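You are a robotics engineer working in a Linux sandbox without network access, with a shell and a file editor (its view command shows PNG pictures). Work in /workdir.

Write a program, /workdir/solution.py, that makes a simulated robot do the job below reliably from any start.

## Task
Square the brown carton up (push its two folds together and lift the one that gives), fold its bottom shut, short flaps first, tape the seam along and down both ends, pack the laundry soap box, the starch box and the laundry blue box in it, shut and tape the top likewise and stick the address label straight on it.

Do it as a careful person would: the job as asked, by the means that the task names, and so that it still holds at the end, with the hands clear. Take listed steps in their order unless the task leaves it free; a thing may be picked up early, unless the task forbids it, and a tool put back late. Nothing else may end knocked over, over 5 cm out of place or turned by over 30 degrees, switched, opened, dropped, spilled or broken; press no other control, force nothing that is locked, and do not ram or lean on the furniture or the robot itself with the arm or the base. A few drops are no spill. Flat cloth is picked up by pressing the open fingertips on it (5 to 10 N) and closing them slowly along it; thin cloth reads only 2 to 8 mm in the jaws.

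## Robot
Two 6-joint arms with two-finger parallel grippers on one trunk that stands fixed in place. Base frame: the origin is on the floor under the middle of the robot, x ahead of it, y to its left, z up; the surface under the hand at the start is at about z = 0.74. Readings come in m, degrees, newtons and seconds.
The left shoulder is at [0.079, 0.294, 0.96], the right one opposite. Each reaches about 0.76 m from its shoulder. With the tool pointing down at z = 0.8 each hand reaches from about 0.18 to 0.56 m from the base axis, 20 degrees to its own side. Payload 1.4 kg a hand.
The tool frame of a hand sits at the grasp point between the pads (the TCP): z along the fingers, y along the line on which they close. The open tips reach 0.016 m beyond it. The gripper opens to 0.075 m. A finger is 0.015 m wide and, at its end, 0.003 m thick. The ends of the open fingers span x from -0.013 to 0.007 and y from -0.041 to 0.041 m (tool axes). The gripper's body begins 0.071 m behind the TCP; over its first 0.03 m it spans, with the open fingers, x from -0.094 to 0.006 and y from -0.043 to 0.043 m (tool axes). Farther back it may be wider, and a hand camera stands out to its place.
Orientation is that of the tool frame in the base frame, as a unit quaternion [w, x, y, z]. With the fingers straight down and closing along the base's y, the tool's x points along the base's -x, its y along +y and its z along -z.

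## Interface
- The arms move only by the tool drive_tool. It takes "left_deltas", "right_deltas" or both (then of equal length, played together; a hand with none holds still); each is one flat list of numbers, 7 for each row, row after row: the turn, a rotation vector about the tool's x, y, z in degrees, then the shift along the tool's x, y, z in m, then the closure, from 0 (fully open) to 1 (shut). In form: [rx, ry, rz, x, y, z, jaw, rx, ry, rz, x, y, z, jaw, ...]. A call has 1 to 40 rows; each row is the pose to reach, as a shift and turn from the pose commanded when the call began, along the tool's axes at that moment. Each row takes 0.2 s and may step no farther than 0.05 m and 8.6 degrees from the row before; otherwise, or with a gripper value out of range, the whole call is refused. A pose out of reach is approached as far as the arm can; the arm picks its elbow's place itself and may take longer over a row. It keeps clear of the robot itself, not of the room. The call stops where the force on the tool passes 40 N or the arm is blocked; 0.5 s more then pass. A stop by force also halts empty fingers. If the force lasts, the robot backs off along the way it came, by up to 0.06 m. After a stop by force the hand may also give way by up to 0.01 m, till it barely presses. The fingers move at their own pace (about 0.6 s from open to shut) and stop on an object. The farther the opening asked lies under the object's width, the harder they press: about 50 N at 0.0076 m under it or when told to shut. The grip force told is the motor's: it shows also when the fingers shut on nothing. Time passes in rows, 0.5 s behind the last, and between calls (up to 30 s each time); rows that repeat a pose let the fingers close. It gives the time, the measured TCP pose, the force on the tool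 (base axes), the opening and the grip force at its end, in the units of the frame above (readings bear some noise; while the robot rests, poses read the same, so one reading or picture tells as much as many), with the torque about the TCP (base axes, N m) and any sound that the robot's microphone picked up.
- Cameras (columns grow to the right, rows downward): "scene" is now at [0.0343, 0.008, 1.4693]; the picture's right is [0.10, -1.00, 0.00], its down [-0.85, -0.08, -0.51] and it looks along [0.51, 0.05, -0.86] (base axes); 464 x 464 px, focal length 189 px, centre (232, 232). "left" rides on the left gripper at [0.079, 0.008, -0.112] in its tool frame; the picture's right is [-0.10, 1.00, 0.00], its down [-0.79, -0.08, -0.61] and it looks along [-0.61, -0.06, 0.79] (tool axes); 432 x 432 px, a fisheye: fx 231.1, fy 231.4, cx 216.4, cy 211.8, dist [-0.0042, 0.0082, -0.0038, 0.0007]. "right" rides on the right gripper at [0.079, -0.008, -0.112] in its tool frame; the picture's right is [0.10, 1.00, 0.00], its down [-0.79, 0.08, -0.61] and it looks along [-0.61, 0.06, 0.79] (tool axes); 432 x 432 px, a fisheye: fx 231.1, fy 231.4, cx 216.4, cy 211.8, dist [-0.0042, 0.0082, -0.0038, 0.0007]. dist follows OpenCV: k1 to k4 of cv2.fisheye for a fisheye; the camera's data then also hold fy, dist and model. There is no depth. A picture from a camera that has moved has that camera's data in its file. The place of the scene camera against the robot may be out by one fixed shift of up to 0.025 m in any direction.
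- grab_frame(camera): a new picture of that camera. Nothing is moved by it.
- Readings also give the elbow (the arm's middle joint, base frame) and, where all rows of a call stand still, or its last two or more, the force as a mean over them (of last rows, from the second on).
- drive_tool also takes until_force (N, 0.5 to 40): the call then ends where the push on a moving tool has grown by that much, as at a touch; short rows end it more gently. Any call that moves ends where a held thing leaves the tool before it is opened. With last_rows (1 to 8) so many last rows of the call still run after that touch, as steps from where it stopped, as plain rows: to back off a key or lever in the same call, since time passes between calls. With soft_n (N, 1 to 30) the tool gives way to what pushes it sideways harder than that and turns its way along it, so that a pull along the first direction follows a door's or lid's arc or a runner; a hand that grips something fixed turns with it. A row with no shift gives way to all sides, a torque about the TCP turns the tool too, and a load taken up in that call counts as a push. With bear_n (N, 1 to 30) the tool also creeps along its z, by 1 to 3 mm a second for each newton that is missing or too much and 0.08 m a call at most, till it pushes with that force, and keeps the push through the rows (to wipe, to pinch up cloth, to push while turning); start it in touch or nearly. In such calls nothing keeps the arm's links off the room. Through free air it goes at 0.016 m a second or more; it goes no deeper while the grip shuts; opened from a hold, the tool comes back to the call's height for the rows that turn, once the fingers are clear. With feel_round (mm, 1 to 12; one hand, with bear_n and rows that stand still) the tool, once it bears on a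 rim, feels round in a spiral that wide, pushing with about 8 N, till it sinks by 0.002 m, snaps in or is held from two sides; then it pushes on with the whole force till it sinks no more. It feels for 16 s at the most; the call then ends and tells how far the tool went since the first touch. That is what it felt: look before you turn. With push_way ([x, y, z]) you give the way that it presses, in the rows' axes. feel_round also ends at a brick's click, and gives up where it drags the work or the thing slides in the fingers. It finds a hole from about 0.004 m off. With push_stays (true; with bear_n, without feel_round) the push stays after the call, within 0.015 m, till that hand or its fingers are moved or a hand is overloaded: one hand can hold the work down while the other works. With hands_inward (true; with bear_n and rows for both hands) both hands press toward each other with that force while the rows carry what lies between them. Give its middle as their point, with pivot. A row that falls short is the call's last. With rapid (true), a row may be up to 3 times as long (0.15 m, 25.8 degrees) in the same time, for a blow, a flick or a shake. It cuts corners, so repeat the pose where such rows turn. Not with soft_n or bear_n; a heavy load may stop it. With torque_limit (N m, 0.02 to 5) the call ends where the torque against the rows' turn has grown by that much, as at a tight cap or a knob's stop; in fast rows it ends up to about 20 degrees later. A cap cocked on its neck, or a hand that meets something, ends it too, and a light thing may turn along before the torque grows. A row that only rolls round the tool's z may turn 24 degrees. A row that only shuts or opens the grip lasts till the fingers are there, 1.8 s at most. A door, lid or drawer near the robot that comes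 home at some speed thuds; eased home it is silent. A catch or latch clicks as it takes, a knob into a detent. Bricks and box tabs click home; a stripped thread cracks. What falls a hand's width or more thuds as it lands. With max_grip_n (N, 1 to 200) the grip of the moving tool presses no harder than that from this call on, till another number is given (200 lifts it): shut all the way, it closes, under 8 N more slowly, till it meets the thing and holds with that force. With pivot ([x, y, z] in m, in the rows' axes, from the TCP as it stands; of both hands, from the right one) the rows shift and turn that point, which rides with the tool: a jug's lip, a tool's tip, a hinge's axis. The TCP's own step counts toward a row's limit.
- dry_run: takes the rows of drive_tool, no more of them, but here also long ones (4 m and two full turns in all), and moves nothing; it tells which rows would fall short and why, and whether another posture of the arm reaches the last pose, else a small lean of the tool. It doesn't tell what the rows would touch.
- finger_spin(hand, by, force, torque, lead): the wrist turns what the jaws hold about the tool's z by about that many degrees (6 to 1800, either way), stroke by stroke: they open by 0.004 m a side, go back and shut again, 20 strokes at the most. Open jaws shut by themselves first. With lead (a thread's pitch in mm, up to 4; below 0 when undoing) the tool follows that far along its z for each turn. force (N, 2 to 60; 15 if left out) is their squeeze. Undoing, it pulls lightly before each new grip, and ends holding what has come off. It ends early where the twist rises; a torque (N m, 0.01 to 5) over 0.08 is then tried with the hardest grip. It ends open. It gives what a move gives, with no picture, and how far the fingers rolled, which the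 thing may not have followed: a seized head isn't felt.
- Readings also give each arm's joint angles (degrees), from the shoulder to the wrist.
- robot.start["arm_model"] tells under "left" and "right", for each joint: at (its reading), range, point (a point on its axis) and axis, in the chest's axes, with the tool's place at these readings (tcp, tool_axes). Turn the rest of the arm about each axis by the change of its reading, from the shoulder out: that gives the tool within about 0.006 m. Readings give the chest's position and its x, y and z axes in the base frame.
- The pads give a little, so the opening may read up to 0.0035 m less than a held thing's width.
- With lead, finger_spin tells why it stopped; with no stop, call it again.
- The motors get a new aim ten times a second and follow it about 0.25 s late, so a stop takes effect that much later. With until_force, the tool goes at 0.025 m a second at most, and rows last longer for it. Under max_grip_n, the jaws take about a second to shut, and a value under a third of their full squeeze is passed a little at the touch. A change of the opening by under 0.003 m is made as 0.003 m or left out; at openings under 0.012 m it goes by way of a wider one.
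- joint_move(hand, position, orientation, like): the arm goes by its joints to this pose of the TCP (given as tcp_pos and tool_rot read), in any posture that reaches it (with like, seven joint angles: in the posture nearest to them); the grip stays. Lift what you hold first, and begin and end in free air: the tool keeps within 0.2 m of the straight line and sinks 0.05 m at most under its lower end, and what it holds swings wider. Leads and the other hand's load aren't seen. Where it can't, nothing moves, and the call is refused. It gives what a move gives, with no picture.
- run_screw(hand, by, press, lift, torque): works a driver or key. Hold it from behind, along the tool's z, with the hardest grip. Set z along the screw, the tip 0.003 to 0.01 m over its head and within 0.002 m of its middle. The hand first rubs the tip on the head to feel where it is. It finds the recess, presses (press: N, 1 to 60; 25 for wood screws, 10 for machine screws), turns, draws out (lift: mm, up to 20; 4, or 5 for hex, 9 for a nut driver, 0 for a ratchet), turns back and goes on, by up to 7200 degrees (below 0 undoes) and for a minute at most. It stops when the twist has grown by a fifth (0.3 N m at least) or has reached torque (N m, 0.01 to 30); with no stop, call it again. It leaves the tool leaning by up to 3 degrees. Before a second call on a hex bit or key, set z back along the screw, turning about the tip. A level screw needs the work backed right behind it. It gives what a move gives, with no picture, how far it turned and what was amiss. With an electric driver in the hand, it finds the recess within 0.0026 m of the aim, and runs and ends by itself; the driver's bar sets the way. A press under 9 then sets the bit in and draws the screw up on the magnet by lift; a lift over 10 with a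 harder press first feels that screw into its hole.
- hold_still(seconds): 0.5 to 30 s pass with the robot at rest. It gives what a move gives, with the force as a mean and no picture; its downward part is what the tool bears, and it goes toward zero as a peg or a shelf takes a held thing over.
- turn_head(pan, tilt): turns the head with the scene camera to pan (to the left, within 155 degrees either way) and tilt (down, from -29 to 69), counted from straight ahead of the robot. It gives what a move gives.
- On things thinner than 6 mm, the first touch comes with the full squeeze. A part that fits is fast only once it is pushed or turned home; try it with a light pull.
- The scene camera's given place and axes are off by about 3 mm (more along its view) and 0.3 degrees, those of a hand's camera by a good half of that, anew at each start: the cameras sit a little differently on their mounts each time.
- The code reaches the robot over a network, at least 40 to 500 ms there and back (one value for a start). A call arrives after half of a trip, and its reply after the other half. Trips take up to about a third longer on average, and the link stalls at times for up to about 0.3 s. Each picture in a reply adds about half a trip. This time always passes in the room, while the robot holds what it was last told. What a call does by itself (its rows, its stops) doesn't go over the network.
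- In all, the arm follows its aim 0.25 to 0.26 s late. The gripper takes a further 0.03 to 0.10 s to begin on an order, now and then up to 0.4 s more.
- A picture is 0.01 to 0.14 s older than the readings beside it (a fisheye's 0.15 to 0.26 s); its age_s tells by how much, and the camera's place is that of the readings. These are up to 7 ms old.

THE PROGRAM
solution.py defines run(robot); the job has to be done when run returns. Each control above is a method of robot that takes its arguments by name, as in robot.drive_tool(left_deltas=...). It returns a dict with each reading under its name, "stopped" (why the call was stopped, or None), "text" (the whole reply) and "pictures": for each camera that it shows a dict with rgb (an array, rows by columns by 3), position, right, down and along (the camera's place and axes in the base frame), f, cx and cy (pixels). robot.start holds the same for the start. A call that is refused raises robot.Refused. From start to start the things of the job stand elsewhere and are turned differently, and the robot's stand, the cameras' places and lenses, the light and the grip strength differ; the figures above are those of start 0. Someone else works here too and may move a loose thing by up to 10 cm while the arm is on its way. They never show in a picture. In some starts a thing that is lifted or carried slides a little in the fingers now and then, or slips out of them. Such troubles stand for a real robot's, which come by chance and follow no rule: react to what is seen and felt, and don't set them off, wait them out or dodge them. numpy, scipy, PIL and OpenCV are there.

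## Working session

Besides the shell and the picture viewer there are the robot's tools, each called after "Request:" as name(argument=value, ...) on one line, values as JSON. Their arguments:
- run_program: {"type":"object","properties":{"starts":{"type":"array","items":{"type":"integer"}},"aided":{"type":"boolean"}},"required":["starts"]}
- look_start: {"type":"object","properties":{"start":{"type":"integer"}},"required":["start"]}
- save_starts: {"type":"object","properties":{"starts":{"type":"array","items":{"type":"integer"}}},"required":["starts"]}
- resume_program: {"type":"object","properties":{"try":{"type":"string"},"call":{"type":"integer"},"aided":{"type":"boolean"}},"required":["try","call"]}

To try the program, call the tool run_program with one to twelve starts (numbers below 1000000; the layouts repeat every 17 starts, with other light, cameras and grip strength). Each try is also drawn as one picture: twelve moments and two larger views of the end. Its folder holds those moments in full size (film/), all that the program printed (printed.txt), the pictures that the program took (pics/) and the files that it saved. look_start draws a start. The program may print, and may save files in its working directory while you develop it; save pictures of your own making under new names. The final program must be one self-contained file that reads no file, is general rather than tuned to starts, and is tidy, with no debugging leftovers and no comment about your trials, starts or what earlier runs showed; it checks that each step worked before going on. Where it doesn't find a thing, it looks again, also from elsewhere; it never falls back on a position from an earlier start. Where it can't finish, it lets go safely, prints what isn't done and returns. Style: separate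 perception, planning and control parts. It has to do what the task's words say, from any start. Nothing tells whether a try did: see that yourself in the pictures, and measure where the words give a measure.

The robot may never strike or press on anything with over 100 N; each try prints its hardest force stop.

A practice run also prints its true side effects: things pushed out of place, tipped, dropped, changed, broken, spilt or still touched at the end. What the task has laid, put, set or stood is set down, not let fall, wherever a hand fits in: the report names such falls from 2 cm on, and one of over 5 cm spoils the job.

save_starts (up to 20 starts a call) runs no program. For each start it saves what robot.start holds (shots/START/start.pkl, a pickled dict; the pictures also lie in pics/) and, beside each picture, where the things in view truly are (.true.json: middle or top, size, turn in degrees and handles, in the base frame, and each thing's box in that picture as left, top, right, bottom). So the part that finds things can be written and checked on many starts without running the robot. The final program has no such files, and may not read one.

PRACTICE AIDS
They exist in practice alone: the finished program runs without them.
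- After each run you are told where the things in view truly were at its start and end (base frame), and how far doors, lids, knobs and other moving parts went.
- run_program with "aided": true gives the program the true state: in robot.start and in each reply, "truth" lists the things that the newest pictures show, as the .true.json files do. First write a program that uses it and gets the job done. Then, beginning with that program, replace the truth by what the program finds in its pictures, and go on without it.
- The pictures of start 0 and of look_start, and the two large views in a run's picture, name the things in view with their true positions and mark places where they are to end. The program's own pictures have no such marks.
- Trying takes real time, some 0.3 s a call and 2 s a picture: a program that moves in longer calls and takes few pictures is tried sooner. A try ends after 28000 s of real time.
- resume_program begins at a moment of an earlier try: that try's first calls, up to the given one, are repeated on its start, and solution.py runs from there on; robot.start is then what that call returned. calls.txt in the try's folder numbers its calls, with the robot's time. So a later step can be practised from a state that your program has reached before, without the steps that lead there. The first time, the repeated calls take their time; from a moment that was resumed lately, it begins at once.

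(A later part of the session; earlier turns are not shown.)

```bash
cd /workdir; cat lib/20_arm.py lib/50_planning.py lib/99_dev.py; cat mk.py sq.sh mont.py ed.py; cat exp/x3.py
```

```text
# ============================================================================
# Arm model
# ============================================================================

FULL_OPENING = 0.075
UPPER_ARM, FOREARM, FOREARM_CRANK, WRIST_LINK = 0.264, 0.2523, 13.76, 0.074
TCP_FROM_WRIST = vec(0.044, 0.0, 0.1663)
TIP = vec(0, 0, 0.016)
JOINT_LOW = vec(-148, -88, 2, -88, 2, -118)
JOINT_HIGH = vec(173, 118, 175, 88, 178, 118)
JOINT_STIFFNESS = vec(4.2, 4.2, 4.2, 0.24, 0.24, 0.2)   # N m per degree


def hand_balls(opening):
    """Balls (x, y, z, radius in tool axes) that cover a hand, from the fingertips up."""
    balls = []
    for z, back, thickness in ((0.0145, -0.007, 0.003), (0.002, -0.018, 0.006), (-0.011, -0.03, 0.009), (-0.024, -0.043, 0.013),
                               (-0.037, -0.057, 0.017), (-0.049, -0.076, 0.021), (-0.061, -0.094, 0.024)):
        for x in np.linspace(0.008 - thickness / 2, back + thickness / 2, 2 + int(-back / 0.024)):
            balls += [(x, side * (opening + thickness) / 2, z, thickness / 2 + 0.001) for side in (-1, 1)]
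    balls += [(x, y, -0.083, 0.014) for x in np.linspace(-0.082, -0.006, 4) for y in np.linspace(-0.032, 0.032, 4)]
    balls += [(-0.078, 0, -0.1, 0.018)] + [(-0.042, 0, z, 0.031) for z in np.linspace(-0.11, -0.19, 4)]
    balls += [(x, 0, -0.12, 0.010) for x in (0.0, 0.02, 0.04, 0.06)] + [(0.086, 0, -0.121, 0.024)]
    return np.array(balls)


def carried(pose, balls):
    return np.column_stack([pose(balls[:, :3]), balls[:, 3]])


class Arm:
    """An arm's kinematics. `values` tells how it truly stands against its readings: base, joints and tool."""

    SPREAD = vec(0.012, 0.006, 0.006, *[0.8] * 3, 0.7, 0.8, 0.8, 2.5, 1.8, 2.2, *[0.002] * 3, *[0.5] * 3)
    DRIFT = vec(*[0.0005] * 3, *[0.0] * 3, 0.1, 0.15, 0.15, 0.5, 0.4, 0.4, *[0.0005] * 3, *[0.1] * 3)

    def __init__(self, name):
        self.name = name
        self.side = 1.0 if name == "left" else -1.0
        self.mount = vec(0.06, 0.3 * self.side, 0.96)
        self.reading = Pose()
        self.opening = FULL_OPENING
        self.set(np.zeros(len(self.SPREAD)))

    def set(self, values):
        self.values = values
        self.base = nudge(values[:6]).shifted(self.mount)
        self.offsets = values[6:12]
        self.tool = nudge(values[12:])
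        self.base_inv, self.tool_inv = self.base.inv(), self.tool.inv()

    def _solve(self, pose):
        wrist = pose.p - pose.R @ TCP_FROM_WRIST
        azimuth = yaw_of(wrist)
        c, s = cos(azimuth), sin(azimuth)
        (x0, y0, z0), (x1, y1, z1), (x2, y2, z2) = pose.R.tolist()
        swing = math.degrees(math.asin(max(-1.0, min(1.0, c * z1 - s * z0))))
        pitch = (atan2(c * z0 + s * z1, z2) + 45) % 360 - 45
        cp, sp = cos(pitch), sin(pitch)
        out, up = math.hypot(wrist[0], wrist[1]) - 0.02 - WRIST_LINK * sp, wrist[2] - WRIST_LINK * cp
        span = math.hypot(out, up)
        cosine = (span ** 2 - UPPER_ARM ** 2 - FOREARM ** 2) / (2 * UPPER_ARM * FOREARM)
        bend = math.degrees(math.acos(max(-1.0, min(1.0, cosine))))
        shoulder = atan2(out, up) - atan2(FOREARM * sin(bend), UPPER_ARM + FOREARM * cos(bend))
        elbow = bend + FOREARM_CRANK
        roll = atan2(sp * y2 - cp * (c * y0 + s * y1), cp * (c * x0 + s * x1) - sp * x2)
        joints = vec(-self.side * azimuth, shoulder, elbow, pitch - shoulder - elbow, 90 + self.side * swing, -self.side * roll)
        return joints, 1000 * (UPPER_ARM + FOREARM - 0.003 - span)

    def _links(self, joints):
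        out = heading(-self.side * joints[0])
        across = vec(-out[1], out[0], 0.0)

        def lean(degrees):
            return sin(degrees) * out + cos(degrees) * Z

        pitch = joints[1] + joints[2] + joints[3]
        shoulder = 0.02 * out
        elbow = shoulder + UPPER_ARM * lean(joints[1])
        knuckle = elbow + FOREARM * lean(joints[1] + joints[2] - FOREARM_CRANK)
        wrist = knuckle + WRIST_LINK * lean(pitch)
        swing = self.side * (joints[4] - 90)
        z, x = cos(swing) * lean(pitch) + sin(swing) * across, lean(pitch + 90)
        R = rot(z, -self.side * joints[5]) @ np.array([x, cross(z, x), z]).T
        return np.array([shoulder, elbow, knuckle, wrist]), Pose(wrist + R @ TCP_FROM_WRIST, R)

    def solve(self, pose):
        """Joint readings for a true tool pose and their least distance from a limit (below 0: out of reach)."""
        joints, stretch = self._solve(self.base_inv * pose * self.tool_inv)
        joints -= self.offsets
        return joints, min(min(joints - JOINT_LOW), min(JOINT_HIGH - joints), stretch + 0.6 * self.offsets[2])

    def margin(self, *poses):
        return min(self.solve(pose)[1] for pose in poses)

    def eased(self, pose):
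        """The pose, turned about the fingertips as little as brings it within reach."""
        for _ in range(10):
            margin, tip = self.margin(pose), pose(TIP)
            if margin > 2:
                break
            slope = vec(*(self.margin(pose.turned(rot(axis, 1), tip)) - margin for axis in (X, Y, Z))) + 1e-9
            pose = pose.turned(rot(slope, min((2.5 - margin) / norm(slope), 2.5)), tip)
        return pose

    def at(self, joints):
        """The true tool pose for joint readings."""
        return self.base * self._links(joints + self.offsets)[1] * self.tool

    def joints_read(self, reading):
        return self._solve(reading.shifted(-self.mount))[0]

    def reading_at(self, joints):
        return self._links(joints)[1].shifted(self.mount)

    @property
    def joints(self):
        return self.joints_read(self.reading)

    @property
    def pose(self):
        return self.at(self.joints)

    def give(self, joints, loads):
        """How far the command must lie beyond the joints for the soft arm to exert the loads (force, point)."""
        links, tool = self._links(joints + self.offsets)
        shoulder, elbow, knuckle, wrist = self.base(links)
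        across = heading(90 - self.side * joints[0])
        axes = (-self.side * Z, across, across, across, self.side * cross(unit(wrist - knuckle), across), -self.side * tool.z)
        pivots = (self.base.p, shoulder, elbow, knuckle, wrist, wrist)
        return [sum(axis @ cross(point - pivot, force) for force, point in loads) for axis, pivot in zip(axes, pivots)] / JOINT_STIFFNESS

    def balls(self, joints, on_tool):
        """Balls that cover the arm, with the balls `on_tool` riding on its tool."""
        links, tool = self._links(joints + self.offsets)
        shoulder, elbow, knuckle, wrist = self.base(links)
        across = heading(90 - self.side * joints[0])
        crank = elbow + 0.06 * rot(across, FOREARM_CRANK - 90) @ unit(knuckle - elbow)
        outward = cross(unit(wrist - knuckle), across)
        centres = LINK_MIX @ np.array([shoulder, elbow, crank, knuckle, wrist, outward])
        return np.vstack([carried(self.base * tool * self.tool, on_tool), np.column_stack([centres, LINK_RADII])])

    def body(self):
        return self.balls(self.joints, hand_balls(self.opening))


LINK_MIX = np.vstack([np.linspace([0.3, 0.7, 0, 0, 0, 0], [0, 1, 0, 0, 0, 0], 2), np.linspace([0, 0, 1, 0, 0, 0], [0, 0, 0, 1, 0, 0], 7),
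                      [[0, 0, 0, 0, 1, 0.072], [0, 0, 0, 0, 1, 0.04], [0, 0, 0, 0.5, 0.5, 0.05]]])
LINK_RADII = np.r_[0.06, 0.07, np.linspace(0.06, 0.048, 7), 0.04, 0.036, 0.04]


# ============================================================================
# Planning: free ways, and the choice among ways to do a thing
# ============================================================================

class Failed(Exception):
    pass


TRUNK = [Block(Pose((0, 0, 0.7)), (0.335, 0.86, 0.325)), Block(Pose((-0.05, 0, 1.0)), (0.09, 0.09, 1.2))]
SHOULDERS = np.array([(0.06, 0.3 * side, z, radius) for side in (1, -1) for z, radius in ((0.88, 0.06), (0.93, 0.062), (0.985, 0.068))])
UNSEEN = Block(Pose((0.6, 0, 0.7)), (0.9, 2, 0.28))   # kept clear of until the table has been looked at
TIPS = 8   # so many of a hand's balls belong to its fingertips
SHUT_HAND, OPEN_HAND = hand_balls(0), hand_balls(FULL_OPENING)


class Room:
    """Blocks and balls to keep clear of."""

    def __init__(self, blocks, balls=None):
        self.solids, self.balls = Solids(blocks), balls

    @classmethod
    def of(cls, scene, arm, without=(), balls=None):
        """All that stands in an arm's way, the other arm included unless `balls` stand for it."""
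        things = [thing for thing in scene.things() if thing not in without and (arm is None or thing.holder is not arm)]
        blocks = TRUNK + [block for thing in things for block in thing.hull()] + [scene.table or UNSEEN] * (scene.table not in without)
        others = [other.body() for other in scene.arms if arm not in (other, None) and other not in without]
        return cls(blocks, np.vstack([SHOULDERS, *(others if balls is None else [balls])]))

    def gap(self, balls):
        gap = self.solids.gap(balls)
        if self.balls is None:
            return gap
        return min(gap, float((cdist(balls[:, :3], self.balls[:, :3]) - balls[:, 3:] - self.balls[:, 3]).min()))


def joint_line(a, b, step=4.0):
    return np.linspace(a, b, 2 + int(np.abs(b - a).max() / step))


def find_way(start, goal, gap_at, wanted=0.03):
    """Postures from start to goal between which the arm keeps `wanted` clear, or as clear as at the ends; or None."""
    ends = [(start, gap_at(start)), (goal, gap_at(goal))]

    def clear(a, b):
        line = joint_line(a, b, 3.0)
        return all(gap_at(joints) >= min([wanted] + [gap - 0.003 + 0.001 * np.abs(joints - end).max() for end, gap in ends])
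                   for joints in line[np.argsort(np.abs(np.linspace(-1, 1, len(line))))])

    if clear(start, goal):
        return [start, goal]
    random = np.random.default_rng(0)
    trees = [[[start]], [[goal]]]
    for attempt in range(600):
        own, other = trees[attempt % 2], trees[1 - attempt % 2]
        branch = own[random.integers(len(own))]
        toward = (other[0][0] - branch[-1]) * random.uniform(0, 0.6) * random.integers(2)
        via = branch[-1] + toward + random.normal(vec(0, -10, -8, 0, 0, 0), min(8 + attempt / 6, 30)) * random.uniform(0.3, 1)
        via = np.clip(via, JOINT_LOW + 5, JOINT_HIGH - 5)
        if not clear(branch[-1], via):
            continue
        own.append(branch + [via])
        for rest in (other[0], min(other, key=lambda way: np.abs(way[-1] - via).max())):
            if clear(via, rest[-1]):
                way = own[-1] + rest[::-1]
                return way[::-1] if attempt % 2 else way
    return None


Choice = namedtuple("Choice", "cost arm plan values")
NO_CHOICE = Choice(45.0, None, None, None)


def lack(have, wanted):
    return (1 - min(have, wanted) / wanted) ** 2


def ranked(cost, *values):
    """Values with a cost that grows by `cost` for each step away from the first."""
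    return [(cost * abs((value - values[0]) / (values[1] - values[0])), value) for value in values]


def around(middle, step, count, cost):
    return ranked(cost, middle, *(middle + side * step * i for i in range(1, count + 1) for side in (1, -1)))


def choose(arm, build, room, near=None, hand=SHUT_HAND, best=NO_CHOICE, **ranges):
    """The best plan that `build` makes from the ranked values, judged by the reach and the clearance of its key poses.

    `build` returns a plan and its key poses. `near` is what the fingertips may touch and the rest of the hand may come close to.
    """
    options = [(sum(cost for cost, _ in option), [value for _, value in option]) for option in product(*ranges.values())]
    for cost, values in sorted(options, key=lambda option: option[0]):
        if cost >= best.cost:
            break
        values = dict(zip(ranges, values))
        plan, poses = build(**values)
        if plan is None:
            continue
        postures, margin = [], 99.0
        for pose in poses:
            joints, own_margin = arm.solve(pose)
            postures.append(joints)
            margin = min(margin, own_margin)
            if margin < 0:
                break
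        cost += 14 * lack(margin, 15)
        if margin < 0 or cost >= best.cost:
            continue
        bodies = [arm.balls(joints, hand) for joints in postures]
        cost += 25 * lack(room.gap(np.vstack(bodies)), 0.025)
        if near and cost < best.cost:
            cost += 15 * lack(near.gap(np.vstack([body[TIPS:len(hand)] for body in bodies])), 0.012)
        if cost < best.cost:
            best = Choice(cost, arm, plan, values)
    return best


def need(choice, what):
    if choice.plan is None:
        raise Failed(f"no hand can {what}")
    return choice


def body_at(arm, poses, hand=SHUT_HAND):
    return np.vstack([arm.balls(arm.solve(pose)[0], hand) for pose in poses])


# ---- development only ----
import pickle, time, os, io, base64, zlib, traceback
np.set_printoptions(precision=3, suppress=True, linewidth=200)
def freeze(o):
    class P(pickle.Pickler):
        def persistent_id(s, o):
            if isinstance(o, Spy): return '@robot'
            if isinstance(o, type) and globals().get(o.__name__) is o and o.__module__ == Pose.__module__: return o.__name__
    b = io.BytesIO(); P(b, 2).dump(o); return zlib.compress(b.getvalue())
def thaw(b, robot=None):
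    u = pickle.Unpickler(io.BytesIO(zlib.decompress(b))); u.persistent_load = lambda n: robot if n == '@robot' else globals()[n]
    return u.load()
def r_(v, k=0): return ' '.join(f'{x:.{k}f}' for x in np.ravel(v))
class Spy:
    def __init__(s, robot):
        s.r, s.start, s.Refused, s.n, s.job = robot, robot.start, robot.Refused, 0, None
        s.truth = {}; s.seen = {}; s.note(robot.start); s.f = open('log.txt', 'w'); s.t0 = time.time(); s.time = 0; s.was = ()
        for d in 'ks': os.makedirs(d, exist_ok=True)
    def note(s, rep):
        if rep.get('truth'): s.seen = {t['name']: t for t in rep['truth']}; s.truth.update(s.seen)
    def __getattr__(s, name):
        def call(**kw):
            s.n += 1; rep = getattr(s.r, name)(**kw); s.note(rep); s.time = rep.get('time_s', s.time)
            if name == 'grab_frame':
                c = kw['camera']; s.pic = dict(rep['pictures'][c]); s.camera = c; return rep
            line = f"{s.n} t{s.time:.0f} {name[:5]} " + ' '.join(f"{k[0].upper()}{len(v) // 7}" if k.endswith('deltas') else f'{k}={v}' for k, v in kw.items())
            for h in ('left', 'right'):
                if h + '_deltas' in kw: line += f" {h[0].upper()}[{r_(rep[h + '_tcp_pos'], 3)} F {r_(rep[h + '_force'])} o{rep[h + '_opening'] * 1000:.1f}]"
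            known = ('time_s', 'left_', 'right_', 'chest', 'head pan', 'left joints allow', 'right joints allow', 'taken', 'stops so far')
            extra = [l for l in rep.get('text', '').split('\n') if not l.startswith(known)]
            a = s.angles(); a, s.was = ' '.join(x for x in a.split('|') if x not in s.was), a.split('|')
            s.f.write(line + ' ' + a + (' !! ' + ' | '.join(extra) if extra else '') + '\n'); s.f.flush(); return rep
        return call
    def say(s, *a): s.f.write(f'{s.n} # ' + ' '.join(str(x) for x in a) + '\n'); s.f.flush()
    def angles(s):
        T = s.truth
        if 'brown carton' not in T: return ''
        g = lambda n: f"{T[n]['now']:.0f}" if n in T else '?'
        fl = lambda e: ','.join(g(f'brown carton {w} {e} flap') for w in ('left', 'back', 'right', 'front')); t = T['brown carton']
        return f"sq{g('brown carton left wall')}|B{fl('bottom')}|T{fl('top')}|@{r_(t['centre'], 3)} y{t['yaw']:.0f} t{t['tilt']:.0f}".replace('-0,', '0,').replace(',-0', ',0')
def spy_on(S):
    absorb, play = Scene.absorb, Hands.play
    def absorbing(scene, view, arm=None):
        pickle.dump(dict(S.pic, truth=list(S.seen.values()), scene=freeze(scene)), open(f'k/{S.n:03d}_{S.camera}.pkl', 'wb'))
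        t = time.time(); seen = absorb(scene, view, arm); out = []
        for th, (n, share) in seen.items():
            T = S.seen.get({'tape gun': 'blue tape gun', 'carton': 'brown carton'}.get(th.name, th.name)); p = th.pose * th.wall(FRONT)[0] if th is scene.carton else th.pose
            if n >= 10 and (share < 0.5 or th.holder or th is scene.carton or np.linalg.norm(p.p - view.pose.p) < 0.26): out.append(f"{th.name.split()[-1 if 'box' not in th.name else -2]} {n}/{share:.2f}" + (f" [{r_((p.p - T['centre']) * 1000)}]" if T else ''))
        S.f.write(f"{S.n} look {S.camera} {' '.join(out)} A {r_(scene.carton.values[6:]).replace('-0', '0')}\n")
        im = cv2.resize(np.uint8(view.rgb), None, fx=1.5, fy=1.5, interpolation=cv2.INTER_CUBIC); o = getattr(view, 'outline', None)
        if o is not None:
            for p, m, b in zip(view.project(o.points([t.blocks() for t in o.things])), view.matched, o.border):
                cv2.circle(im, tuple(int(v * 16) for v in (p + 0.5) * 1.5 - 0.5), 14, ((0, 255, 255) if b else (255, 255, 0)) if m > 0.5 else (255, 0, 0) if b else (255, 0, 255), -1, cv2.LINE_AA, 4)
        cv2.imwrite(f'k/{S.n:03d}.jpg', im[..., ::-1]); return seen
    def playing(hands, rows, **options):
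        before = {arm: arm.joints for arm in rows}; play(hands, rows, **options)
        for arm, steps in rows.items():
            J = [arm.joints_read(p) for p, _ in steps[-6:]]
            open('lag.txt', 'a').write(f"{S.n} {arm.side} {r_(arm.joints, 2)} {r_(J[-1] - arm.joints, 2)} {r_(J[-1] - J[0], 2)} {r_(hands.give[arm], 2)}\n")
    Scene.absorb, Hands.play = absorbing, playing
    for name in [n for n in globals() if n.startswith('plan_')]:
        def told(*a, f=globals()[name], name=name, **k):
            top = not S.busy; S.busy = True; t = time.time()
            try: r = f(*a, **k)
            finally: S.busy = not top
            cs = [r] if isinstance(r, Choice) else [c for x in r for c in (x if isinstance(x, list) else [x]) if isinstance(c, Choice)]
            if top and name == 'plan_work_place': S.say('goal', r.plan.goal.p, round(yaw_of(r.plan.goal.x)))
            if top: S.say(name, *[f"{c.arm and c.arm.name} c{c.cost:.1f} " + ' '.join(f'{k}={v:.3g}' for k, v in (c.values or {}).items() if np.isscalar(v)) for c in cs], f'({time.time() - t:.0f}s)')
            return r
        globals()[name] = told
def run(robot):
    S = Spy(robot); S.busy = False; first = 0; st = robot.start
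    if SAVED and st['time_s'] > 1:
        off = lambda s: abs(s[3] - st['time_s']) / 1000 + sum(norm(a.reading.p - st[a.name + '_tcp_pos']) for a in s[2].scene.arms)
        best = min(((*thaw(base64.b64decode(b), S), t) for t, b in SAVED), key=off); S.n, first, job, _ = best; S.say('state off', round(off(best), 4))
    else: job = Job(S)
    spy_on(S); globals()['SPY'] = S
    if 'experiment' in globals():
        try: return experiment(job)
        except Exception as e: return S.say('FAILED', repr(e), traceback.format_exc())
    for index, (name, step) in list(enumerate(job.steps()))[first:LAST + 1]:
        open(f's/{index}', 'wb').write(freeze((S.n, index, job))); open('s/index', 'a').write(f'{index} {S.n} {S.time:.1f}\n')
        S.say('=====', index, name, f'real {time.time() - S.t0:.0f}')
        globals()['MAX_ROWS'] = 3 if index in FINE else 40
        try: job.attempt(step) if RETRY else step()
        except Exception as e:
            S.say('FAILED', repr(e), traceback.format_exc() if not isinstance(e, Failed) else ''); print('FAILED', index, name, e)
            for c in ('scene', 'left', 'right'): cv2.imwrite(f'k/end_{c}.jpg', np.asarray(S.grab_frame(camera=c)['pictures'][c]['rgb'])[..., ::-1])
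            return
    open(f's/{index + 1}', 'wb').write(freeze((S.n, index + 1, job))); open('s/index', 'a').write(f'{index + 1} {S.n} {S.time:.1f}\n')
    S.say('===== end', f'real {time.time() - S.t0:.0f}'); print('done', index)
#!/usr/bin/env python3
"""mk.py last retry [run:step ...]: dev build"""
import sys,glob,base64,os,py_compile
os.chdir('/workdir'); saved=[]
for a in sys.argv[3:]:
    r,k=a.split(':'); d=glob.glob(f'runs/{r}*')[0]
    _,n,t=[l.split() for l in open(d+'/s/index') if l.split()[0]==k][0]; saved.append((float(t),base64.b64encode(open(f'{d}/s/{k}','rb').read()).decode())); print(d,'call',n)
s=''.join(open(f).read() for f in sorted(glob.glob('lib/[0-8]*.py')))+f'\nFINE,LAST,RETRY,SAVED=[{os.environ.get("FINE","")}],{sys.argv[1]},{sys.argv[2]},{saved!r}\n'+open('lib/99_dev.py').read()+(open(os.environ['EXP']).read() if 'EXP' in os.environ else '')
open('solution.py','w').write(s); py_compile.compile('solution.py',doraise=True)
#!/bin/bash
# sq.sh run step [regex]: compact log of one step
sed -n "/===== $2 /,/===== $(($2+1)) /p" runs/$1*/log.txt | grep -v "${3:-zzz}" | sed -E 's/ t[0-9]+ drive//; s/ o0\.0//g; s/0\.([0-9]{3})/\1/g; s/ max_grip_n=200//; s/ A [-0-9 ]*$/&/' | cut -c1-${W:-150}
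#!/usr/bin/env python3
"""mont.py run name... : montage of k/NAME.jpg"""
import sys,glob,cv2,numpy as np,os
ims=[]; run=None
for a in sys.argv[1:]:
    if '_start' in a: run=glob.glob(f'/workdir/runs/{a}')[0]; continue
    n,*crop=a.split(':'); f=glob.glob(f'{run}/film/{n[1:]}*')[0] if n[0]=='f' else f'{run}/k/{int(n):03d}.jpg' if n.isdigit() else f'{run}/k/{n}.jpg'
    im=cv2.imread(f)
    if crop: x,y,w=map(float,crop[0].split(',')); H,W=im.shape[:2]; im=im[int(y*H):int(y*H+w*H),int(x*W):int(x*W+w*H)]
    S=int(os.environ.get('S',480)); im=cv2.resize(im,(S*im.shape[1]//im.shape[0],S),interpolation=cv2.INTER_AREA if im.shape[0]>S else cv2.INTER_CUBIC); cv2.putText(im,n,(4,16),0,0.55,(0,0,255),2); ims.append(im)
c=int(os.environ.get('C',3 if len(ims)!=4 else 2)); W=max(i.shape[1] for i in ims); ims=[np.pad(i,((0,0),(0,W-i.shape[1]),(0,0))) for i in ims]
while len(ims)>c and len(ims)%c: ims.append(ims[0]*0)
cv2.imwrite('/workdir/v/m.png',np.vstack([np.hstack(ims[i:i+c]) for i in range(0,len(ims),c)]))
def sub(f,a,b):
    import glob
    f=glob.glob('/workdir/lib/'+f+'*')[0]; s=open(f).read(); assert s.count(a)==1,(f,a,s.count(a)); open(f,'w').write(s.replace(a,b))
def between(f,a,b,new):
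    import glob
    f=glob.glob('/workdir/lib/'+f+'*')[0]; s=open(f).read(); assert s.count(a)==1,(f,a,s.count(a)); i=s.index(a); j=s.index(b,i+1) if b else len(s); open(f,'w').write(s[:i]+new+s[j:])


def experiment(job):
    scene, hands, carton = job.scene, job.hands, job.scene.carton
    left, right = scene.arms
    def at(arm, o, out, up):
        fore, turn, lean = o; R = rot(Y, turn) @ rot(Z, -arm.side * lean) @ rot(X, -fore) @ frame(-Y, -Z); c = TIP_CORNERS @ R.T; i = np.argmin(arm.side * c[:, 0])
        point = carton.pose(vec(LENGTH / 2 if arm.side > 0 else -LENGTH / 2 - WIDTH, -CARD + c[i, 1] - c[:, 1].min(), 0) + vec(arm.side * out, up - WIDTH / 2, 0))
        return tool_at(point, carton.pose.R @ R, TIP_CORNERS[i]), point
    def high(arm, o): return 1000 * (arm.pose(TIP) - at(arm, o, 0, 0)[0](TIP))[2]
    for lo, ro in (((45, 30, 38), (0, 15, 38)), ((30, 0, 38), (15, 0, 38))):
        SPY.say('CONFIG', lo, ro); O = {left: lo, right: ro}
        for arm in O:
            hands.travel(arm, at(arm, O[arm], 0.012, 0.03)[0], 0); job.sight(carton, arm, 0.008)
        hands.settle({arm: at(arm, O[arm], 0.012, 0.006)[0] for arm in O}, 0.002)
        hands.follow({arm: [Stop(at(arm, O[arm], 0.012, -0.003)[0], loads=[(-2 * Z, at(arm, O[arm], 0.012, 0)[1])])] for arm in O})
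        g = {arm: high(arm, O[arm]) / 1000 for arm in O}; SPY.say('GROUND', g[left], g[right])
        for hl, hr in ((0, 0.001), (0, 0.003), (0, 0.005), (0, 0.007), (0, 0.009), (0.003, 0.003), (0.003, 0.005), (0.003, 0.007)):
            way = unit(carton.pose.x)
            hands.follow({arm: [at(arm, O[arm], 0.008, 0.012)[0]] for arm in O}); job.sight(carton, right, 0.004)
            hands.settle({left: at(left, lo, 0.004, g[left] + hl + 0.002 * (hl == 0))[0], right: at(right, ro, 0.005, g[right] + hr)[0]}, 0.001)
            def stop(force, lift):
                a, b = at(left, lo, 0.001, g[left] + hl), at(right, ro, -0.005, g[right] + hr + lift)
                return {left: [Stop(a[0], loads=[(-force * way - (hl == 0) * (1 + force / 4) * Z, a[1])])], right: [Stop(b[0], loads=[(force * way, b[1])])]}
            hands.follow(stop(4, 0), speed=0.06, spin=15); hs = r_([high(a, O[a]) - 1000 * g[a] for a in O], 1); res = []
            for f, lift in ((9, 0.006), (15, 0.012)):
                hands.follow(stop(f, lift), speed=0.06, spin=15); T = SPY.truth; res += [T['brown carton left wall']['now'], T['brown carton']['tilt']]
            SPY.say('RES', hl, hr, 'measured', hs, res)
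            hands.follow(stop(0, 0), speed=0.08, spin=20)
        hands.follow({arm: [at(arm, O[arm], 0.012, 0.03)[0]] for arm in O})
```

```bash
cd /workdir; grep -n "^def \|^class " exp/common.py; cat lib/10_geometry.py | grep -n "def \|^class " | tr '\n' ';' | cut -c1-2500
```

```text
1:def cal0(A):
4:def tube(S):
7:def hold(h,c,u,phi,a,cam,d=0.104):
13:def turn(S,A,c0,u,h0,h1,c1=None,F=7,off=0*Z,par=None,opening=0.055):
31:def room(S,skip=()):
38:def gun_pose(centre,lean,travel=Y):
41:def take_gun(S,A,K):
46:def roller(A): return (A.pose('right')*GRIP.inv())(ROLLER)
47:def gunsay(S,A,tag=''):
51:def carton_from(T,old=None):
71:def see(S,A,K,tag='',cam='scene'):
74:def pinch(C,end,wall,bend,cam,skew=0,along=0,depth=0.03):
77:def corners(C):
80:def placed(C,pose):
82:def standing(place,head,end):
84:def plan_turn(C,goal,end,wall,hand):
103:def fold_pose(C,end,wall,angle,R,rho=0.048,off=0,along=0,opening=0):
108:def take_flap(S,A,h,C,end,wall,P):
114:def aiming(head,down,cam):
119:def tilted(head,fore,side,cam):
121:def level(head,fore,cam=0):
124:def crease_moment(wall,angle): return (0.55 if wall in SHORT_WALLS else 0.8)*np.radians(0.384*angle+4.7)
125:def others(C,end,wall): return [b for b,k in zip(C.blocks(),[0]*4+list(C.flaps)) if k!=(end,wall) and not (k and k[1] in SHORT_WALLS and C.flaps[k]>50)]
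126:def judge(h,P,B,balls):
129:def brief(S): return ' '.join(x for x in S.angles().split() if S.end+'f' in x or 'lw' in x)+' '+S.where()[:22]
130:def straddle_pose(C,end,wall,cam,skew,along,u,depth):
132:def plan_straddle(C,end,wall,blocks,hands=HANDS):
141:def overbend(S,A,K,end,wall,hands=HANDS):
150:def relocate(S,A,K,end,place,head,h='right'):
155:def plan_hold(C,end,wall,hand,blocks,others):
168:def viewpoint(h,target,az,el,dist,blocks,others=None):
186:def stroke_pose(C,end,wall,a,side,along,lap=0.024,flat=40,cam=0):
191:def plan_stroke(C,end,wall,blocks,last,hands=HANDS,flat=40):
201:def stroke(S,A,K,end,wall,steps=((0,10,20,30,41,52),(62,72),(80,90),(100,112),(124,)),hands=HANDS,err=0*Z,flat=40):
212:def long_pose(C,end,wall,a,fore,lean,along=0,rho=0.055,off=0):
217:def close_long(S,A,K,end,steps=((0,8),(16,),(24,),(32,),(45,),(60,75),(90,)),extra=0):
232:def settle(A,h,P,tol=0.001):
238:def press_pose(C,end,wall,z,inset=0.036,lean=10):
241:def push_long(S,A,K,h,end,wall,steps,down=2,rho=0.06):
252:def end_pinch(C,end,wall,a,skew,cam=-1,rho=0.05,inset=0.022,toward=heading(130)):
258:def shut_long(S,A,K,end):
276:def gun_view(S,A,target,az,el,dist=0.17):
280:def fold_by_end(S,A,K,end,wall,last=82,down=4,goal=None):
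295:def seam(C,end):
299:def pincer(C,end,a,along,fore,rho=0.058,up=0):
303:def hold_seam(S,A,K,end,along=-0.055):
314:def gun_true(S,A):
316:class Roll:
330:def gun_truth(t,G):
335:class Roll2:
350:def anchor_pose(h,at,blocks,others):
359:def loaded(hand,pose,*loads):
363:class Roll3(Roll2):
374:def put_gun(S,A,K):
378:def view_with(S,A,h,target,az,el,dist=0.17):
382:def park(S,A,h,jaw=OPEN): A.travel(h,Pose((0.25,0.42*SIDE[h],1.0),DOWN),room(S)+S.keep['C'].blocks(),jaw)
383:def label_grip(yaw,tilt,s):
22:def vec(*values):;26:def norm(v):;30:def unit(v):;34:def cross(a, b):;38:def sin(degrees):;42:def cos(degrees):;46:def tan(degrees):;50:def atan2(y, x):;54:def wrap(degrees, period=360.0):;58:def heading(degrees):;62:def yaw_of(v):;66:def from_rotvec(degrees):;70:def rotvec(R):;75:def rot(axis, degrees):;79:def frame(z, x):;86:class Pose:;89:    def __init__(self, p=np.zeros(3), R=np.eye(3)):;93:    def __mul__(self, other):;96:    def __call__(self, points):;103:    def inv(self):;106:    def shifted(self, d):;109:    def backed(self, distance):;112:    def turned(self, R, about=None):;116:    def toward(self, other, t):;119:    def gap(self, other):;124:def nudge(values):;129:def pointing(azimuth, tilt, roll=0.0):;134:def tool_at(point, R, spot):;
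```

```bash
cd /workdir; sed -n '13,30p;238,385p' exp/common.py; sed -n '124,136p' lib/10_geometry.py; grep -l "shut_long\|fold_by_end\|push_long\|close_long" exp/e*.py
```

```text
def turn(S,A,c0,u,h0,h1,c1=None,F=7,off=0*Z,par=None,opening=0.055):
    par=par or {'left':(58,-1,35),'right':(45,1,10)}
    c1=vec(*(c0 if c1 is None else c1)[:2],0.74+h1); jaw=jaw_for(opening)
    H=lambda h,c,phi,out=0: hold(h,c,u,phi+par[h][2],*par[h][:2],d=0.104+out)
    P=lambda h,c,phi: pressing(h,H(h,c,phi),-SIDE[h]*F*u)
    path=[]
    for t in np.linspace(0,1,10):
        a=np.radians(90*t); c=c0+(c1-c0)*t; c[2]=0.74+h0*np.cos(a)+h1*np.sin(a)+0.02
        path.append((c+rot(u,90*t)@off,90*t))
    path.append((c1+rot(u,90)@off,90))
    S.say('margins',[[int(reach_margin(h,P(h,*s))) for s in path] for h in HANDS])
    for h in HANDS: A.travel(h,H(h,c0+off,0,0.025),room(S)+[Block(Pose(c0,frame(Z,u)),(0.21,2*h1,2*h0))],jaw); A.rest(h)
    for h in HANDS: A.look(h)
    A.follow({h:[H(h,c0+off,0),P(h,c0+off,0)] for h in HANDS},speed=0.04); S.say(S.angles(),tube(S))
    A.look('scene')
    A.follow({h:[P(h,*s) for s in path[:-1]] for h in HANDS},speed=0.08,spin=25); A.look('scene'); S.say(S.angles(),tube(S))
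    A.follow({h:[P(h,*path[-1])] for h in HANDS},speed=0.04,spin=25); S.say(S.angles(),tube(S))
    A.follow({h:[H(h,*path[-1]),H(h,*path[-1],0.025),H(h,path[-1][0]+0.04*Z,70,0.05)] for h in HANDS},speed=0.08); A.look('scene'); S.say(S.angles(),tube(S))
def press_pose(C,end,wall,z,inset=0.036,lean=10):
    H=C.hinge(end,wall); R=frame(np.tan(np.radians(lean))*H.R[:,1]-Z,-H.R[:,1])
    return Pose(H(vec(0,inset,z))-R@vec(-0.003,0,0.016),R)
def push_long(S,A,K,h,end,wall,steps,down=2,rho=0.06):
    C=K['C']
    _,f,l=max(((min(reach_margin(h,*[long_pose(C,end,wall,a,f,l,off=o)[0] for a,o in ((0,0.02),(45,0),(90,0))]),20)-abs(f)/5-abs(l-40)/4,f,l) for f in (-10,0,10,20,30) for l in (30,40,50)))
    S.say('push',h,_,f,l)
    def P(a):
        Q,at,n=long_pose(C,end,wall,a,f,l,rho=np.interp(a,[50,90],[rho,0.054])); return pressing(h,Q,n*(crease_moment(wall,a)/rho)-down*Z*min(1,a/15),at)
    A.travel(h,long_pose(C,end,wall,0,f,l,rho=rho,off=0.02)[0],room(S)+C.blocks(),SHUT); A.rest(h); yield
    for angs in steps:
        stop=A.move(h,*[P(a) for a in angs],speed=0.05)
        S.say(angs[-1],brief(S),A.force('left'),A.force('right'))
        if stop: raise StepFailed(stop)
def end_pinch(C,end,wall,a,skew,cam=-1,rho=0.05,inset=0.022,toward=heading(130)):
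    H=C.hinge(end,wall); s=np.sign(H.R[:,0]@toward); F=H*Pose(R=rot(X,-a))
    z=-np.sin(np.radians(skew))*s*X-np.cos(np.radians(skew))*Z
    R=frame(z,cam*(Z-s*X))
    return F*Pose(vec(s*(0.097-inset),0,rho)-0.012*z,R)

def shut_long(S,A,K,end):
    C=K['C']; first,second=sorted(LONG_WALLS,key=lambda w:-C.wall(w)[0].p@heading(40)); h='right'
    E=lambda a,D=C: end_pinch(D,end,first,a,75,inset=0.03); a0=C.flaps[end,first]
    A.travel('left',E(a0)*Pose(-0.05*Z),room(S)+C.blocks(),jaw_for(0.04)); A.rest('left'); A.look('left')
    A.move('left',E(a0),speed=0.05); settle(A,'left',E(a0)); A.grip('left',SHUT); C=see(S,A,K)
    Q=lambda z: press_pose(C,end,second,z,lean=15,inset=0.04)
    A.travel(h,Q(0.045),room(S)+C.blocks(),OPEN); settle(A,h,Q(0.045)); A.look(h)
    off=A.goal(h).p-Q(0.045).p
    A.move(h,pressing(h,Q(0.02),-2*Z).shifted(off),pressing(h,Q(0),-8*Z).shifted(off),speed=0.03); S.say('held',brief(S),A.pose(h).p-Q(0).p,A.force(h))
    G=A.goal('left'); H=C.hinge(end,first); F=lambda a: G.turned(rot(H.R[:,0],a0-a),H.p)
    for angs in ((15,30),(45,),(60,),(70,)):
        A.move('left',*[F(a) for a in angs],spin=25); S.say(angs[-1],brief(S),A.force('left'),A.opening('left'))
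    see(S,A,K)
    A.move(h,Q(0.02),Q(0.08),speed=0.08); A.rest(h); see(S,A,K)
    for _ in push_long(S,A,K,'right',end,second,((0,10,20),(32,45),(60,75),(88,))): pass
    see(S,A,K)
    A.move(h,A.goal(h).shifted(0.04*Z-0.02*C.hinge(end,second).R[:,1]),A.goal(h).shifted(0.08*Z-0.07*C.hinge(end,second).R[:,1]),speed=0.08); see(S,A,K)
    A.move('left',F(55),F(40),spin=25); A.grip('left',jaw_for(0.02)); A.move('left',A.goal('left')*Pose(-0.05*Z),speed=0.08); see(S,A,K)
def gun_view(S,A,target,az,el,dist=0.17):
    v=viewpoint('left',target,az,el,dist,room(S,['blue tape gun'])+S.keep['C'].blocks(),np.vstack([A.balls('right'),carried(A.pose('right'),GUN_BALLS)]))
    A.travel('left',v[1],room(S,['blue tape gun'])+S.keep['C'].blocks()+[Block(Pose(b[:3]),[1.6*b[3]]*3) for b in carried(A.pose('right'),GUN_BALLS)],OPEN); A.wait(0.5); return A.look('left')

def fold_by_end(S,A,K,end,wall,last=82,down=4,goal=None):
    C=K['C']; a0=C.flaps[end,wall]; h='left'; EP=lambda D,a,k: end_pinch(D,end,wall,a,k,rho=0.056,inset=0.024)
    m,skew=max((min(reach_margin(h,EP(C,a0,k)*Pose(-0.05*Z),*[EP(C,a,k) for a in (a0,45,last)],*([EP(goal,42,k),EP(goal,42,k)*Pose(-0.04*Z)] if goal else [])),20)-abs(k-75)/5,k) for k in (60,68,75,83,90)); S.say('end pinch',m,skew)
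    E=EP(C,a0,skew)
    A.travel(h,E*Pose(-0.05*Z),room(S)+C.blocks(),jaw_for(0.04)); A.rest(h)
    A.move(h,E,speed=0.05); settle(A,h,E); A.grip(h,SHUT)
    G=A.goal(h); H=C.hinge(end,wall); F=lambda a: G.turned(rot(H.R[:,0],a0-a),H.p)
    P=lambda a: pressing(h,F(a),-(0.5+down*a/70)*Z,H.p+0.07*H.R[:,0]*np.sign(H.R[:,0]@(G.p-H.p)))
    for angs in ((a0+10,max(a0+15,45),60),(75,),(last,)):
        A.move(h,*[P(a) for a in angs],spin=25); S.say(angs[-1],brief(S),A.force(h))
    A.wait(2)
    A.move(h,P(60),F(42),spin=25); S.say('back',brief(S))
    if goal:
        A.move(h,*[C.pose.toward(goal.pose,t)*C.pose.inv()*F(42) for t in np.linspace(0,1,6)[1:]],speed=0.08,spin=25); S.say('moved',brief(S))
    A.grip(h,jaw_for(0.02)); A.move(h,A.goal(h)*Pose(-0.04*Z),speed=0.08); return see(S,A,K)
def seam(C,end):
    """frame on the shut lid: x from the near end to the far end, z up"""
    x=C.pose.R[:,0]*np.sign(C.pose.R[:,0]@heading(-30))
    return Pose(C.pose(end*(HEIGHT/2+CARD/2)*Z),frame(Z,x))
def pincer(C,end,a,along,fore,rho=0.058,up=0):
    F=seam(C,end); R=frame(np.tan(np.radians(fore))*F.R[:,0]-Z,-F.R[:,0]); t=np.radians(a)
    at=F(vec(along,0,rho*np.cos(t)+0.002*np.sin(t)-0.002+up))
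    return Pose(at-R@vec(0.002 if fore>10 else -0.003,0,0.016),R),at,min(2*(0.072-rho*np.sin(t)+0.002*np.cos(t)),0.075)
def hold_seam(S,A,K,end,along=-0.055):
    C=K['C']; h='left'; a0=np.mean([C.flaps[end,w] for w in LONG_WALLS])
    m,fore=max((min(reach_margin(h,pincer(C,end,a0,along,f,up=0.03)[0],pincer(C,end,90,along,f)[0]),15)-abs(f-15)/5,f) for f in range(0,60,5)); S.say('hold',m,fore)
    Q=pincer(C,end,a0,along,fore,up=0.025)[0]
    A.travel(h,Q,room(S)+C.blocks(),OPEN); settle(A,h,Q); A.look(h); off=A.goal(h).p-Q.p
    def P(a):
        Q,at,o=pincer(C,end,a,along,fore); return pressing(h,Q,-24*Z*np.clip((a-a0)/(90-a0),0,1),at).shifted(off),jaw_for(o)
    for angs in ((a0,50),(60,75),(90,)):
        A.move(h,*[P(a) for a in angs],speed=0.04); S.say(angs[-1],brief(S),A.force(h),A.opening(h))
    return see(S,A,K)

def gun_true(S,A):
    t=S.truth['blue tape gun']; G=A.pose('right')*GRIP.inv(); return (vec(*t['centre'])-G.p).round(3)
class Roll:
    def __init__(s,S,A,F,off=None):
        s.S,s.A,s.F=S,A,F; s.fix=0*Z if off is None else F.R.T@off
    def Q(s,x,z,L): return gun_pose(s.F(vec(x,0,z)),L,-s.F.R[:,0])
    def P(s,x,z,L,fx,fz): return pressing('right',s.Q(x,z,L),s.F.R@vec(fx,0,fz+5),s.F(vec(x,0,z))).shifted(s.F.R@s.fix)
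    def go(s,*steps,speed=0.04):
        for x,z,L,fx,fz in steps:
            stop=s.A.move('right',s.P(x,z,L,fx,fz),speed=speed,spin=20)
            at=s.F.inv()(roller(s.A)); s.fix=s.fix+0.6*(vec(x,0,z)-at)*[fx==0,1,fz==0]
            G=s.F.R.T@(s.A.pose('right')*GRIP.inv()).R
            s.S.say((x,z,L,fx,fz),at.round(3),'L',int(np.degrees(np.arcsin(G[0,0]))),'axis',G[::2,2].round(2),(s.F.R.T@s.A.force('right')).round(),s.A.opening('right'),brief(s.S))
            if stop: raise StepFailed(stop)

HANDLE=vec(-0.0928,-0.017,0)
def gun_truth(t,G):
    def res(w):
        R=from_rotvec(w)@G.R
        return np.r_[(R@HANDLE-np.subtract(t['handles'][0],t['centre']))*1000,np.degrees(np.arccos(R[2,2]))-t['tilt'],0.15*w]
    w=least_squares(res,np.zeros(3)).x; return Pose(t['centre'],from_rotvec(w)@G.R)
class Roll2:
    """steers by the true gun pose"""
    def __init__(s,S,A,F,fix):
        s.S,s.A,s.F=S,A,F; s.fix=fix; s.grip=GRIP; s.update()
    def update(s):
        s.A.look('right'); H=s.A.pose('right'); s.T=gun_truth(s.S.truth['blue tape gun'],H*s.grip.inv()); s.grip=s.T.inv()*H
    def Q(s,x,z,L): return gun_pose(s.F(vec(x,0,z)),L,-s.F.R[:,0])*GRIP.inv()*s.grip
    def P(s,x,z,L,fx,fz): return pressing('right',s.Q(x,z,L),s.F.R@vec(fx,0,fz+5),s.F(vec(x,0,z))).shifted(s.F.R@s.fix)
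    def go(s,*steps,speed=0.04):
        for x,z,L,fx,fz in steps:
            stop=s.A.move('right',s.P(x,z,L,fx,fz),speed=speed,spin=20); s.update()
            at=s.F.inv()(s.T(ROLLER)); s.fix=s.fix+0.6*(vec(x,0,z)-at)*[fx==0,1,fz==0]
            G=s.F.R.T@s.T.R
            s.S.say((x,z,L,fx,fz),at.round(3),'L',int(np.degrees(np.arcsin(G[0,0]))),'axis',np.degrees(G[::2,2]).round(),'grip',rotvec(s.grip.R@GRIP.R.T).round(),(s.F.R.T@s.A.force('right')).round(),brief(s.S))
            if stop: raise StepFailed(stop)
def anchor_pose(h,at,blocks,others):
    best=None
    for hd in range(-90,91,15):
      for f in (0,15,30,45,55,62):
        R=level(hd,f); P=Pose(at-R@vec(0.003 if f>10 else -0.003,0,0.016),R); j,m=solve_arm(h,P); m=min(m,reach_margin(h,P.shifted(0.04*Z)))
        if m<3: continue
        s=min(m,20)-f/5+1000*min(0.06,clearance(arm_balls(h,j,SHUT_BALLS),blocks,others))/3
        if best is None or s>best[0]: best=(s,P,(hd,f,int(m)))
    return best
def loaded(hand,pose,*loads):
    joints=solve_arm(hand,pose)[0]; J=arm_jacobian(hand,joints)
    torques=sum(J.T@np.r_[f,np.cross(at-pose.p,f)] for f,at in loads)
    return arm_links(hand,joints+torques/JOINT_STIFFNESS)[1]
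class Roll3(Roll2):
    def P(s,x,z,L,fx,fz):
        Q=s.Q(x,z,L); return loaded('right',Q,(s.F.R@vec(fx,0,fz),s.F(vec(x,0,z))),(5.3*Z,(Q*s.grip.inv()).p)).shifted(s.F.R@s.fix)
    def sync(s,*step):
        s.fix=0*Z; s.fix=s.F.R.T@(s.A.goal('right')*s.grip.inv())(ROLLER)-s.F.R.T@(s.P(*step)*s.grip.inv())(ROLLER); s.S.say('fix',s.fix)
    def go(s,*steps,speed=0.04):
        for x,z,L,fx,fz,free in steps:
            stop=s.A.move('right',s.P(x,z,L,fx,fz),speed=speed,spin=20); snd=[l for l in s.A.reading['text'].split('\n') if 'heard' in l]; s.update()
            at=s.F.inv()(s.T(ROLLER)); s.fix=s.fix+0.6*(vec(x,0,z)-at)*['x' in free,1,'z' in free]
            G=s.F.R.T@s.T.R
            s.S.say((x,z,L,fx,fz),at.round(3),'L',int(np.degrees(np.arcsin(G[0,0]))),'ax',np.degrees(G[::2,2]).round(),'fix',s.fix.round(3),(s.F.R.T@s.A.force('right')).round(),s.S.where()[:22],stop or '',*snd)
def put_gun(S,A,K):
    h='right'; G=K['gun']; C=K['C']
    A.travel(h,G.shifted(0.05*Z),room(S,['blue tape gun'])+C.blocks(),load=GUN_BALLS)
    A.move(h,loaded(h,G.shifted(0.01*Z),(5*Z,(G*GRIP.inv()).p)),G.shifted(-0.002*Z),speed=0.04); A.grip(h,jaw_for(0.05)); A.move(h,G.shifted(0.07*Z),speed=0.1); A.look(h); S.say(S.truth['blue tape gun'])
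def view_with(S,A,h,target,az,el,dist=0.17):
    B=room(S)+S.keep['C'].blocks(); v=viewpoint(h,target,az,el,dist,B,A.balls(HANDS[h=='left']))
    if v is None: return S.say('no view')
    A.travel(h,v[1],B,OPEN); A.wait(0.5); return A.look(h)
def park(S,A,h,jaw=OPEN): A.travel(h,Pose((0.25,0.42*SIDE[h],1.0),DOWN),room(S)+S.keep['C'].blocks(),jaw)
def label_grip(yaw,tilt,s):
    z=np.cos(np.radians(tilt))*heading(90+yaw)-np.sin(np.radians(tilt))*Z; R=frame(z,s*heading(yaw))
    return Pose(vec(np.clip(yaw/30,-1,1)*0.022,-0.057+0.009,0)-0.012*z,R)
def nudge(values):
    """The pose for a shift and a rotation vector."""
    return Pose(values[:3].copy(), from_rotvec(values[3:6]))


def pointing(azimuth, tilt, roll=0.0):
    """Tool axes with the fingers `tilt` off straight down toward `azimuth`; at roll 0 the camera rides on the near side."""
    return rot(heading(azimuth + 90), -tilt) @ frame(-Z, heading(azimuth + 180 + roll))


def tool_at(point, R, spot):
    """The tool pose with axes R that has its own point `spot` at `point`."""
    return Pose(point - R @ spot, R)
exp/e31.py
exp/e32.py
exp/e33.py
exp/e35.py
```

```bash
cd /workdir; W=170 ./sq.sh 069_start0 6 | head -30; cat runs/069_start0*/s/index | tr '\n' ';'; ls runs/069_start0*/k | tr '\n' ' '
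```

```text
97 # ===== 6 fold the long flaps of the bottom real 197
97 # plan_long_flaps right c1.0 lean=15 inset=047 turn=0 left c14.2 along=-0.06 fore=55 lean=51 right c0.0 along=0 fore=45 lean=35 (0s)
98 R15 R[369 -175 1.012 F 0 0 2 o74.5] 
99 look right carton 235/0.64 [-2 5 1] starch 36/0.22 [-3 6 -0] A 75 71 -4 77 0 0 0 0 0
100 R5 R[375 -181 960 F -1 -0 1 o74.5] 
101 R2 R[376 -182 956 F -0 1 1 o74.5] 
102 R8 R[370 -185 912 F 2 0 3 o74.5] B100,-4,100,-1 T0,0,0,2 @337 -199 859 y-63 t89
103 L22 L[475 -092 983 F -5 3 -0] 
104 look left gun 16/0.13 carton 91/0.68 [-4 6 1] A 75 90 -4 89 0 0 0 0 0
105 L2 L[459 -093 985 F 3 -1 0] 
106 L19 L[398 -116 902 F 2 1 2] B101,-12,100,-1 T0,0,0,1 @294 -228 859 y-58 t90
107 R8 R[374 -184 1.009 F -3 -2 -1 o74.5] B83,-6,74,-1 @293 -231 859 y-57 t90
108 R7 R[304 -218 972 F -0 -0 1] 
109 look right leaflet 126/0.34 carton 153/0.08 [40 38 1] feeder 44/0.29 soap 44/0.33 [-4 5 -0] starch 29/0.00 [-3 6 -0] A 75 90 88 89 0 0 0 0 0
109 # FAILED Failed('the carton is not where it should be') 
0 0 0.0;1 4 8.1;2 20 29.2;3 41 72.7;4 84 133.7;5 90 150.1;6 97 169.9;004.jpg 004_scene.pkl 006.jpg 006_right.pkl 008.jpg 008_right.pkl 013.jpg 013_right.pkl 015.jpg 015_right.pkl 020.jpg 020_right.pkl 022.jpg 022_left.pkl 024.jpg 024_right.pkl 026.jpg 026_left.pkl 027.jpg 027_right.pkl 041.jpg 041_scene.pkl 059.jpg 059_left.pkl 084.jpg 084_scene.pkl 086.jpg 086_right.pkl 090.jpg 090_right.pkl 092.jpg 092_right.pkl 097.jpg 097_right.pkl 099.jpg 099_right.pkl 104.jpg 104_left.pkl 109.jpg 109_right.pkl end_left.jpg end_right.jpg end_scene.jpg 
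```

```bash
cd /workdir; FINE=6 ./mk.py 6 0 069_start0:6; ./mont.py 069_start0 99 104 109; ls runs | tail -3; ls runs/069_start0*/film | head -20
```

```text
runs/069_start0 call 97
069_start14
069_start9
070_start12
00_0s.png
01_14s.png
02_36s.png
03_47s.png
04_68s.png
05_85s.png
06_101s.png
07_120s.png
08_134s.png
09_150s.png
10_181s.png
11_198s.png
```

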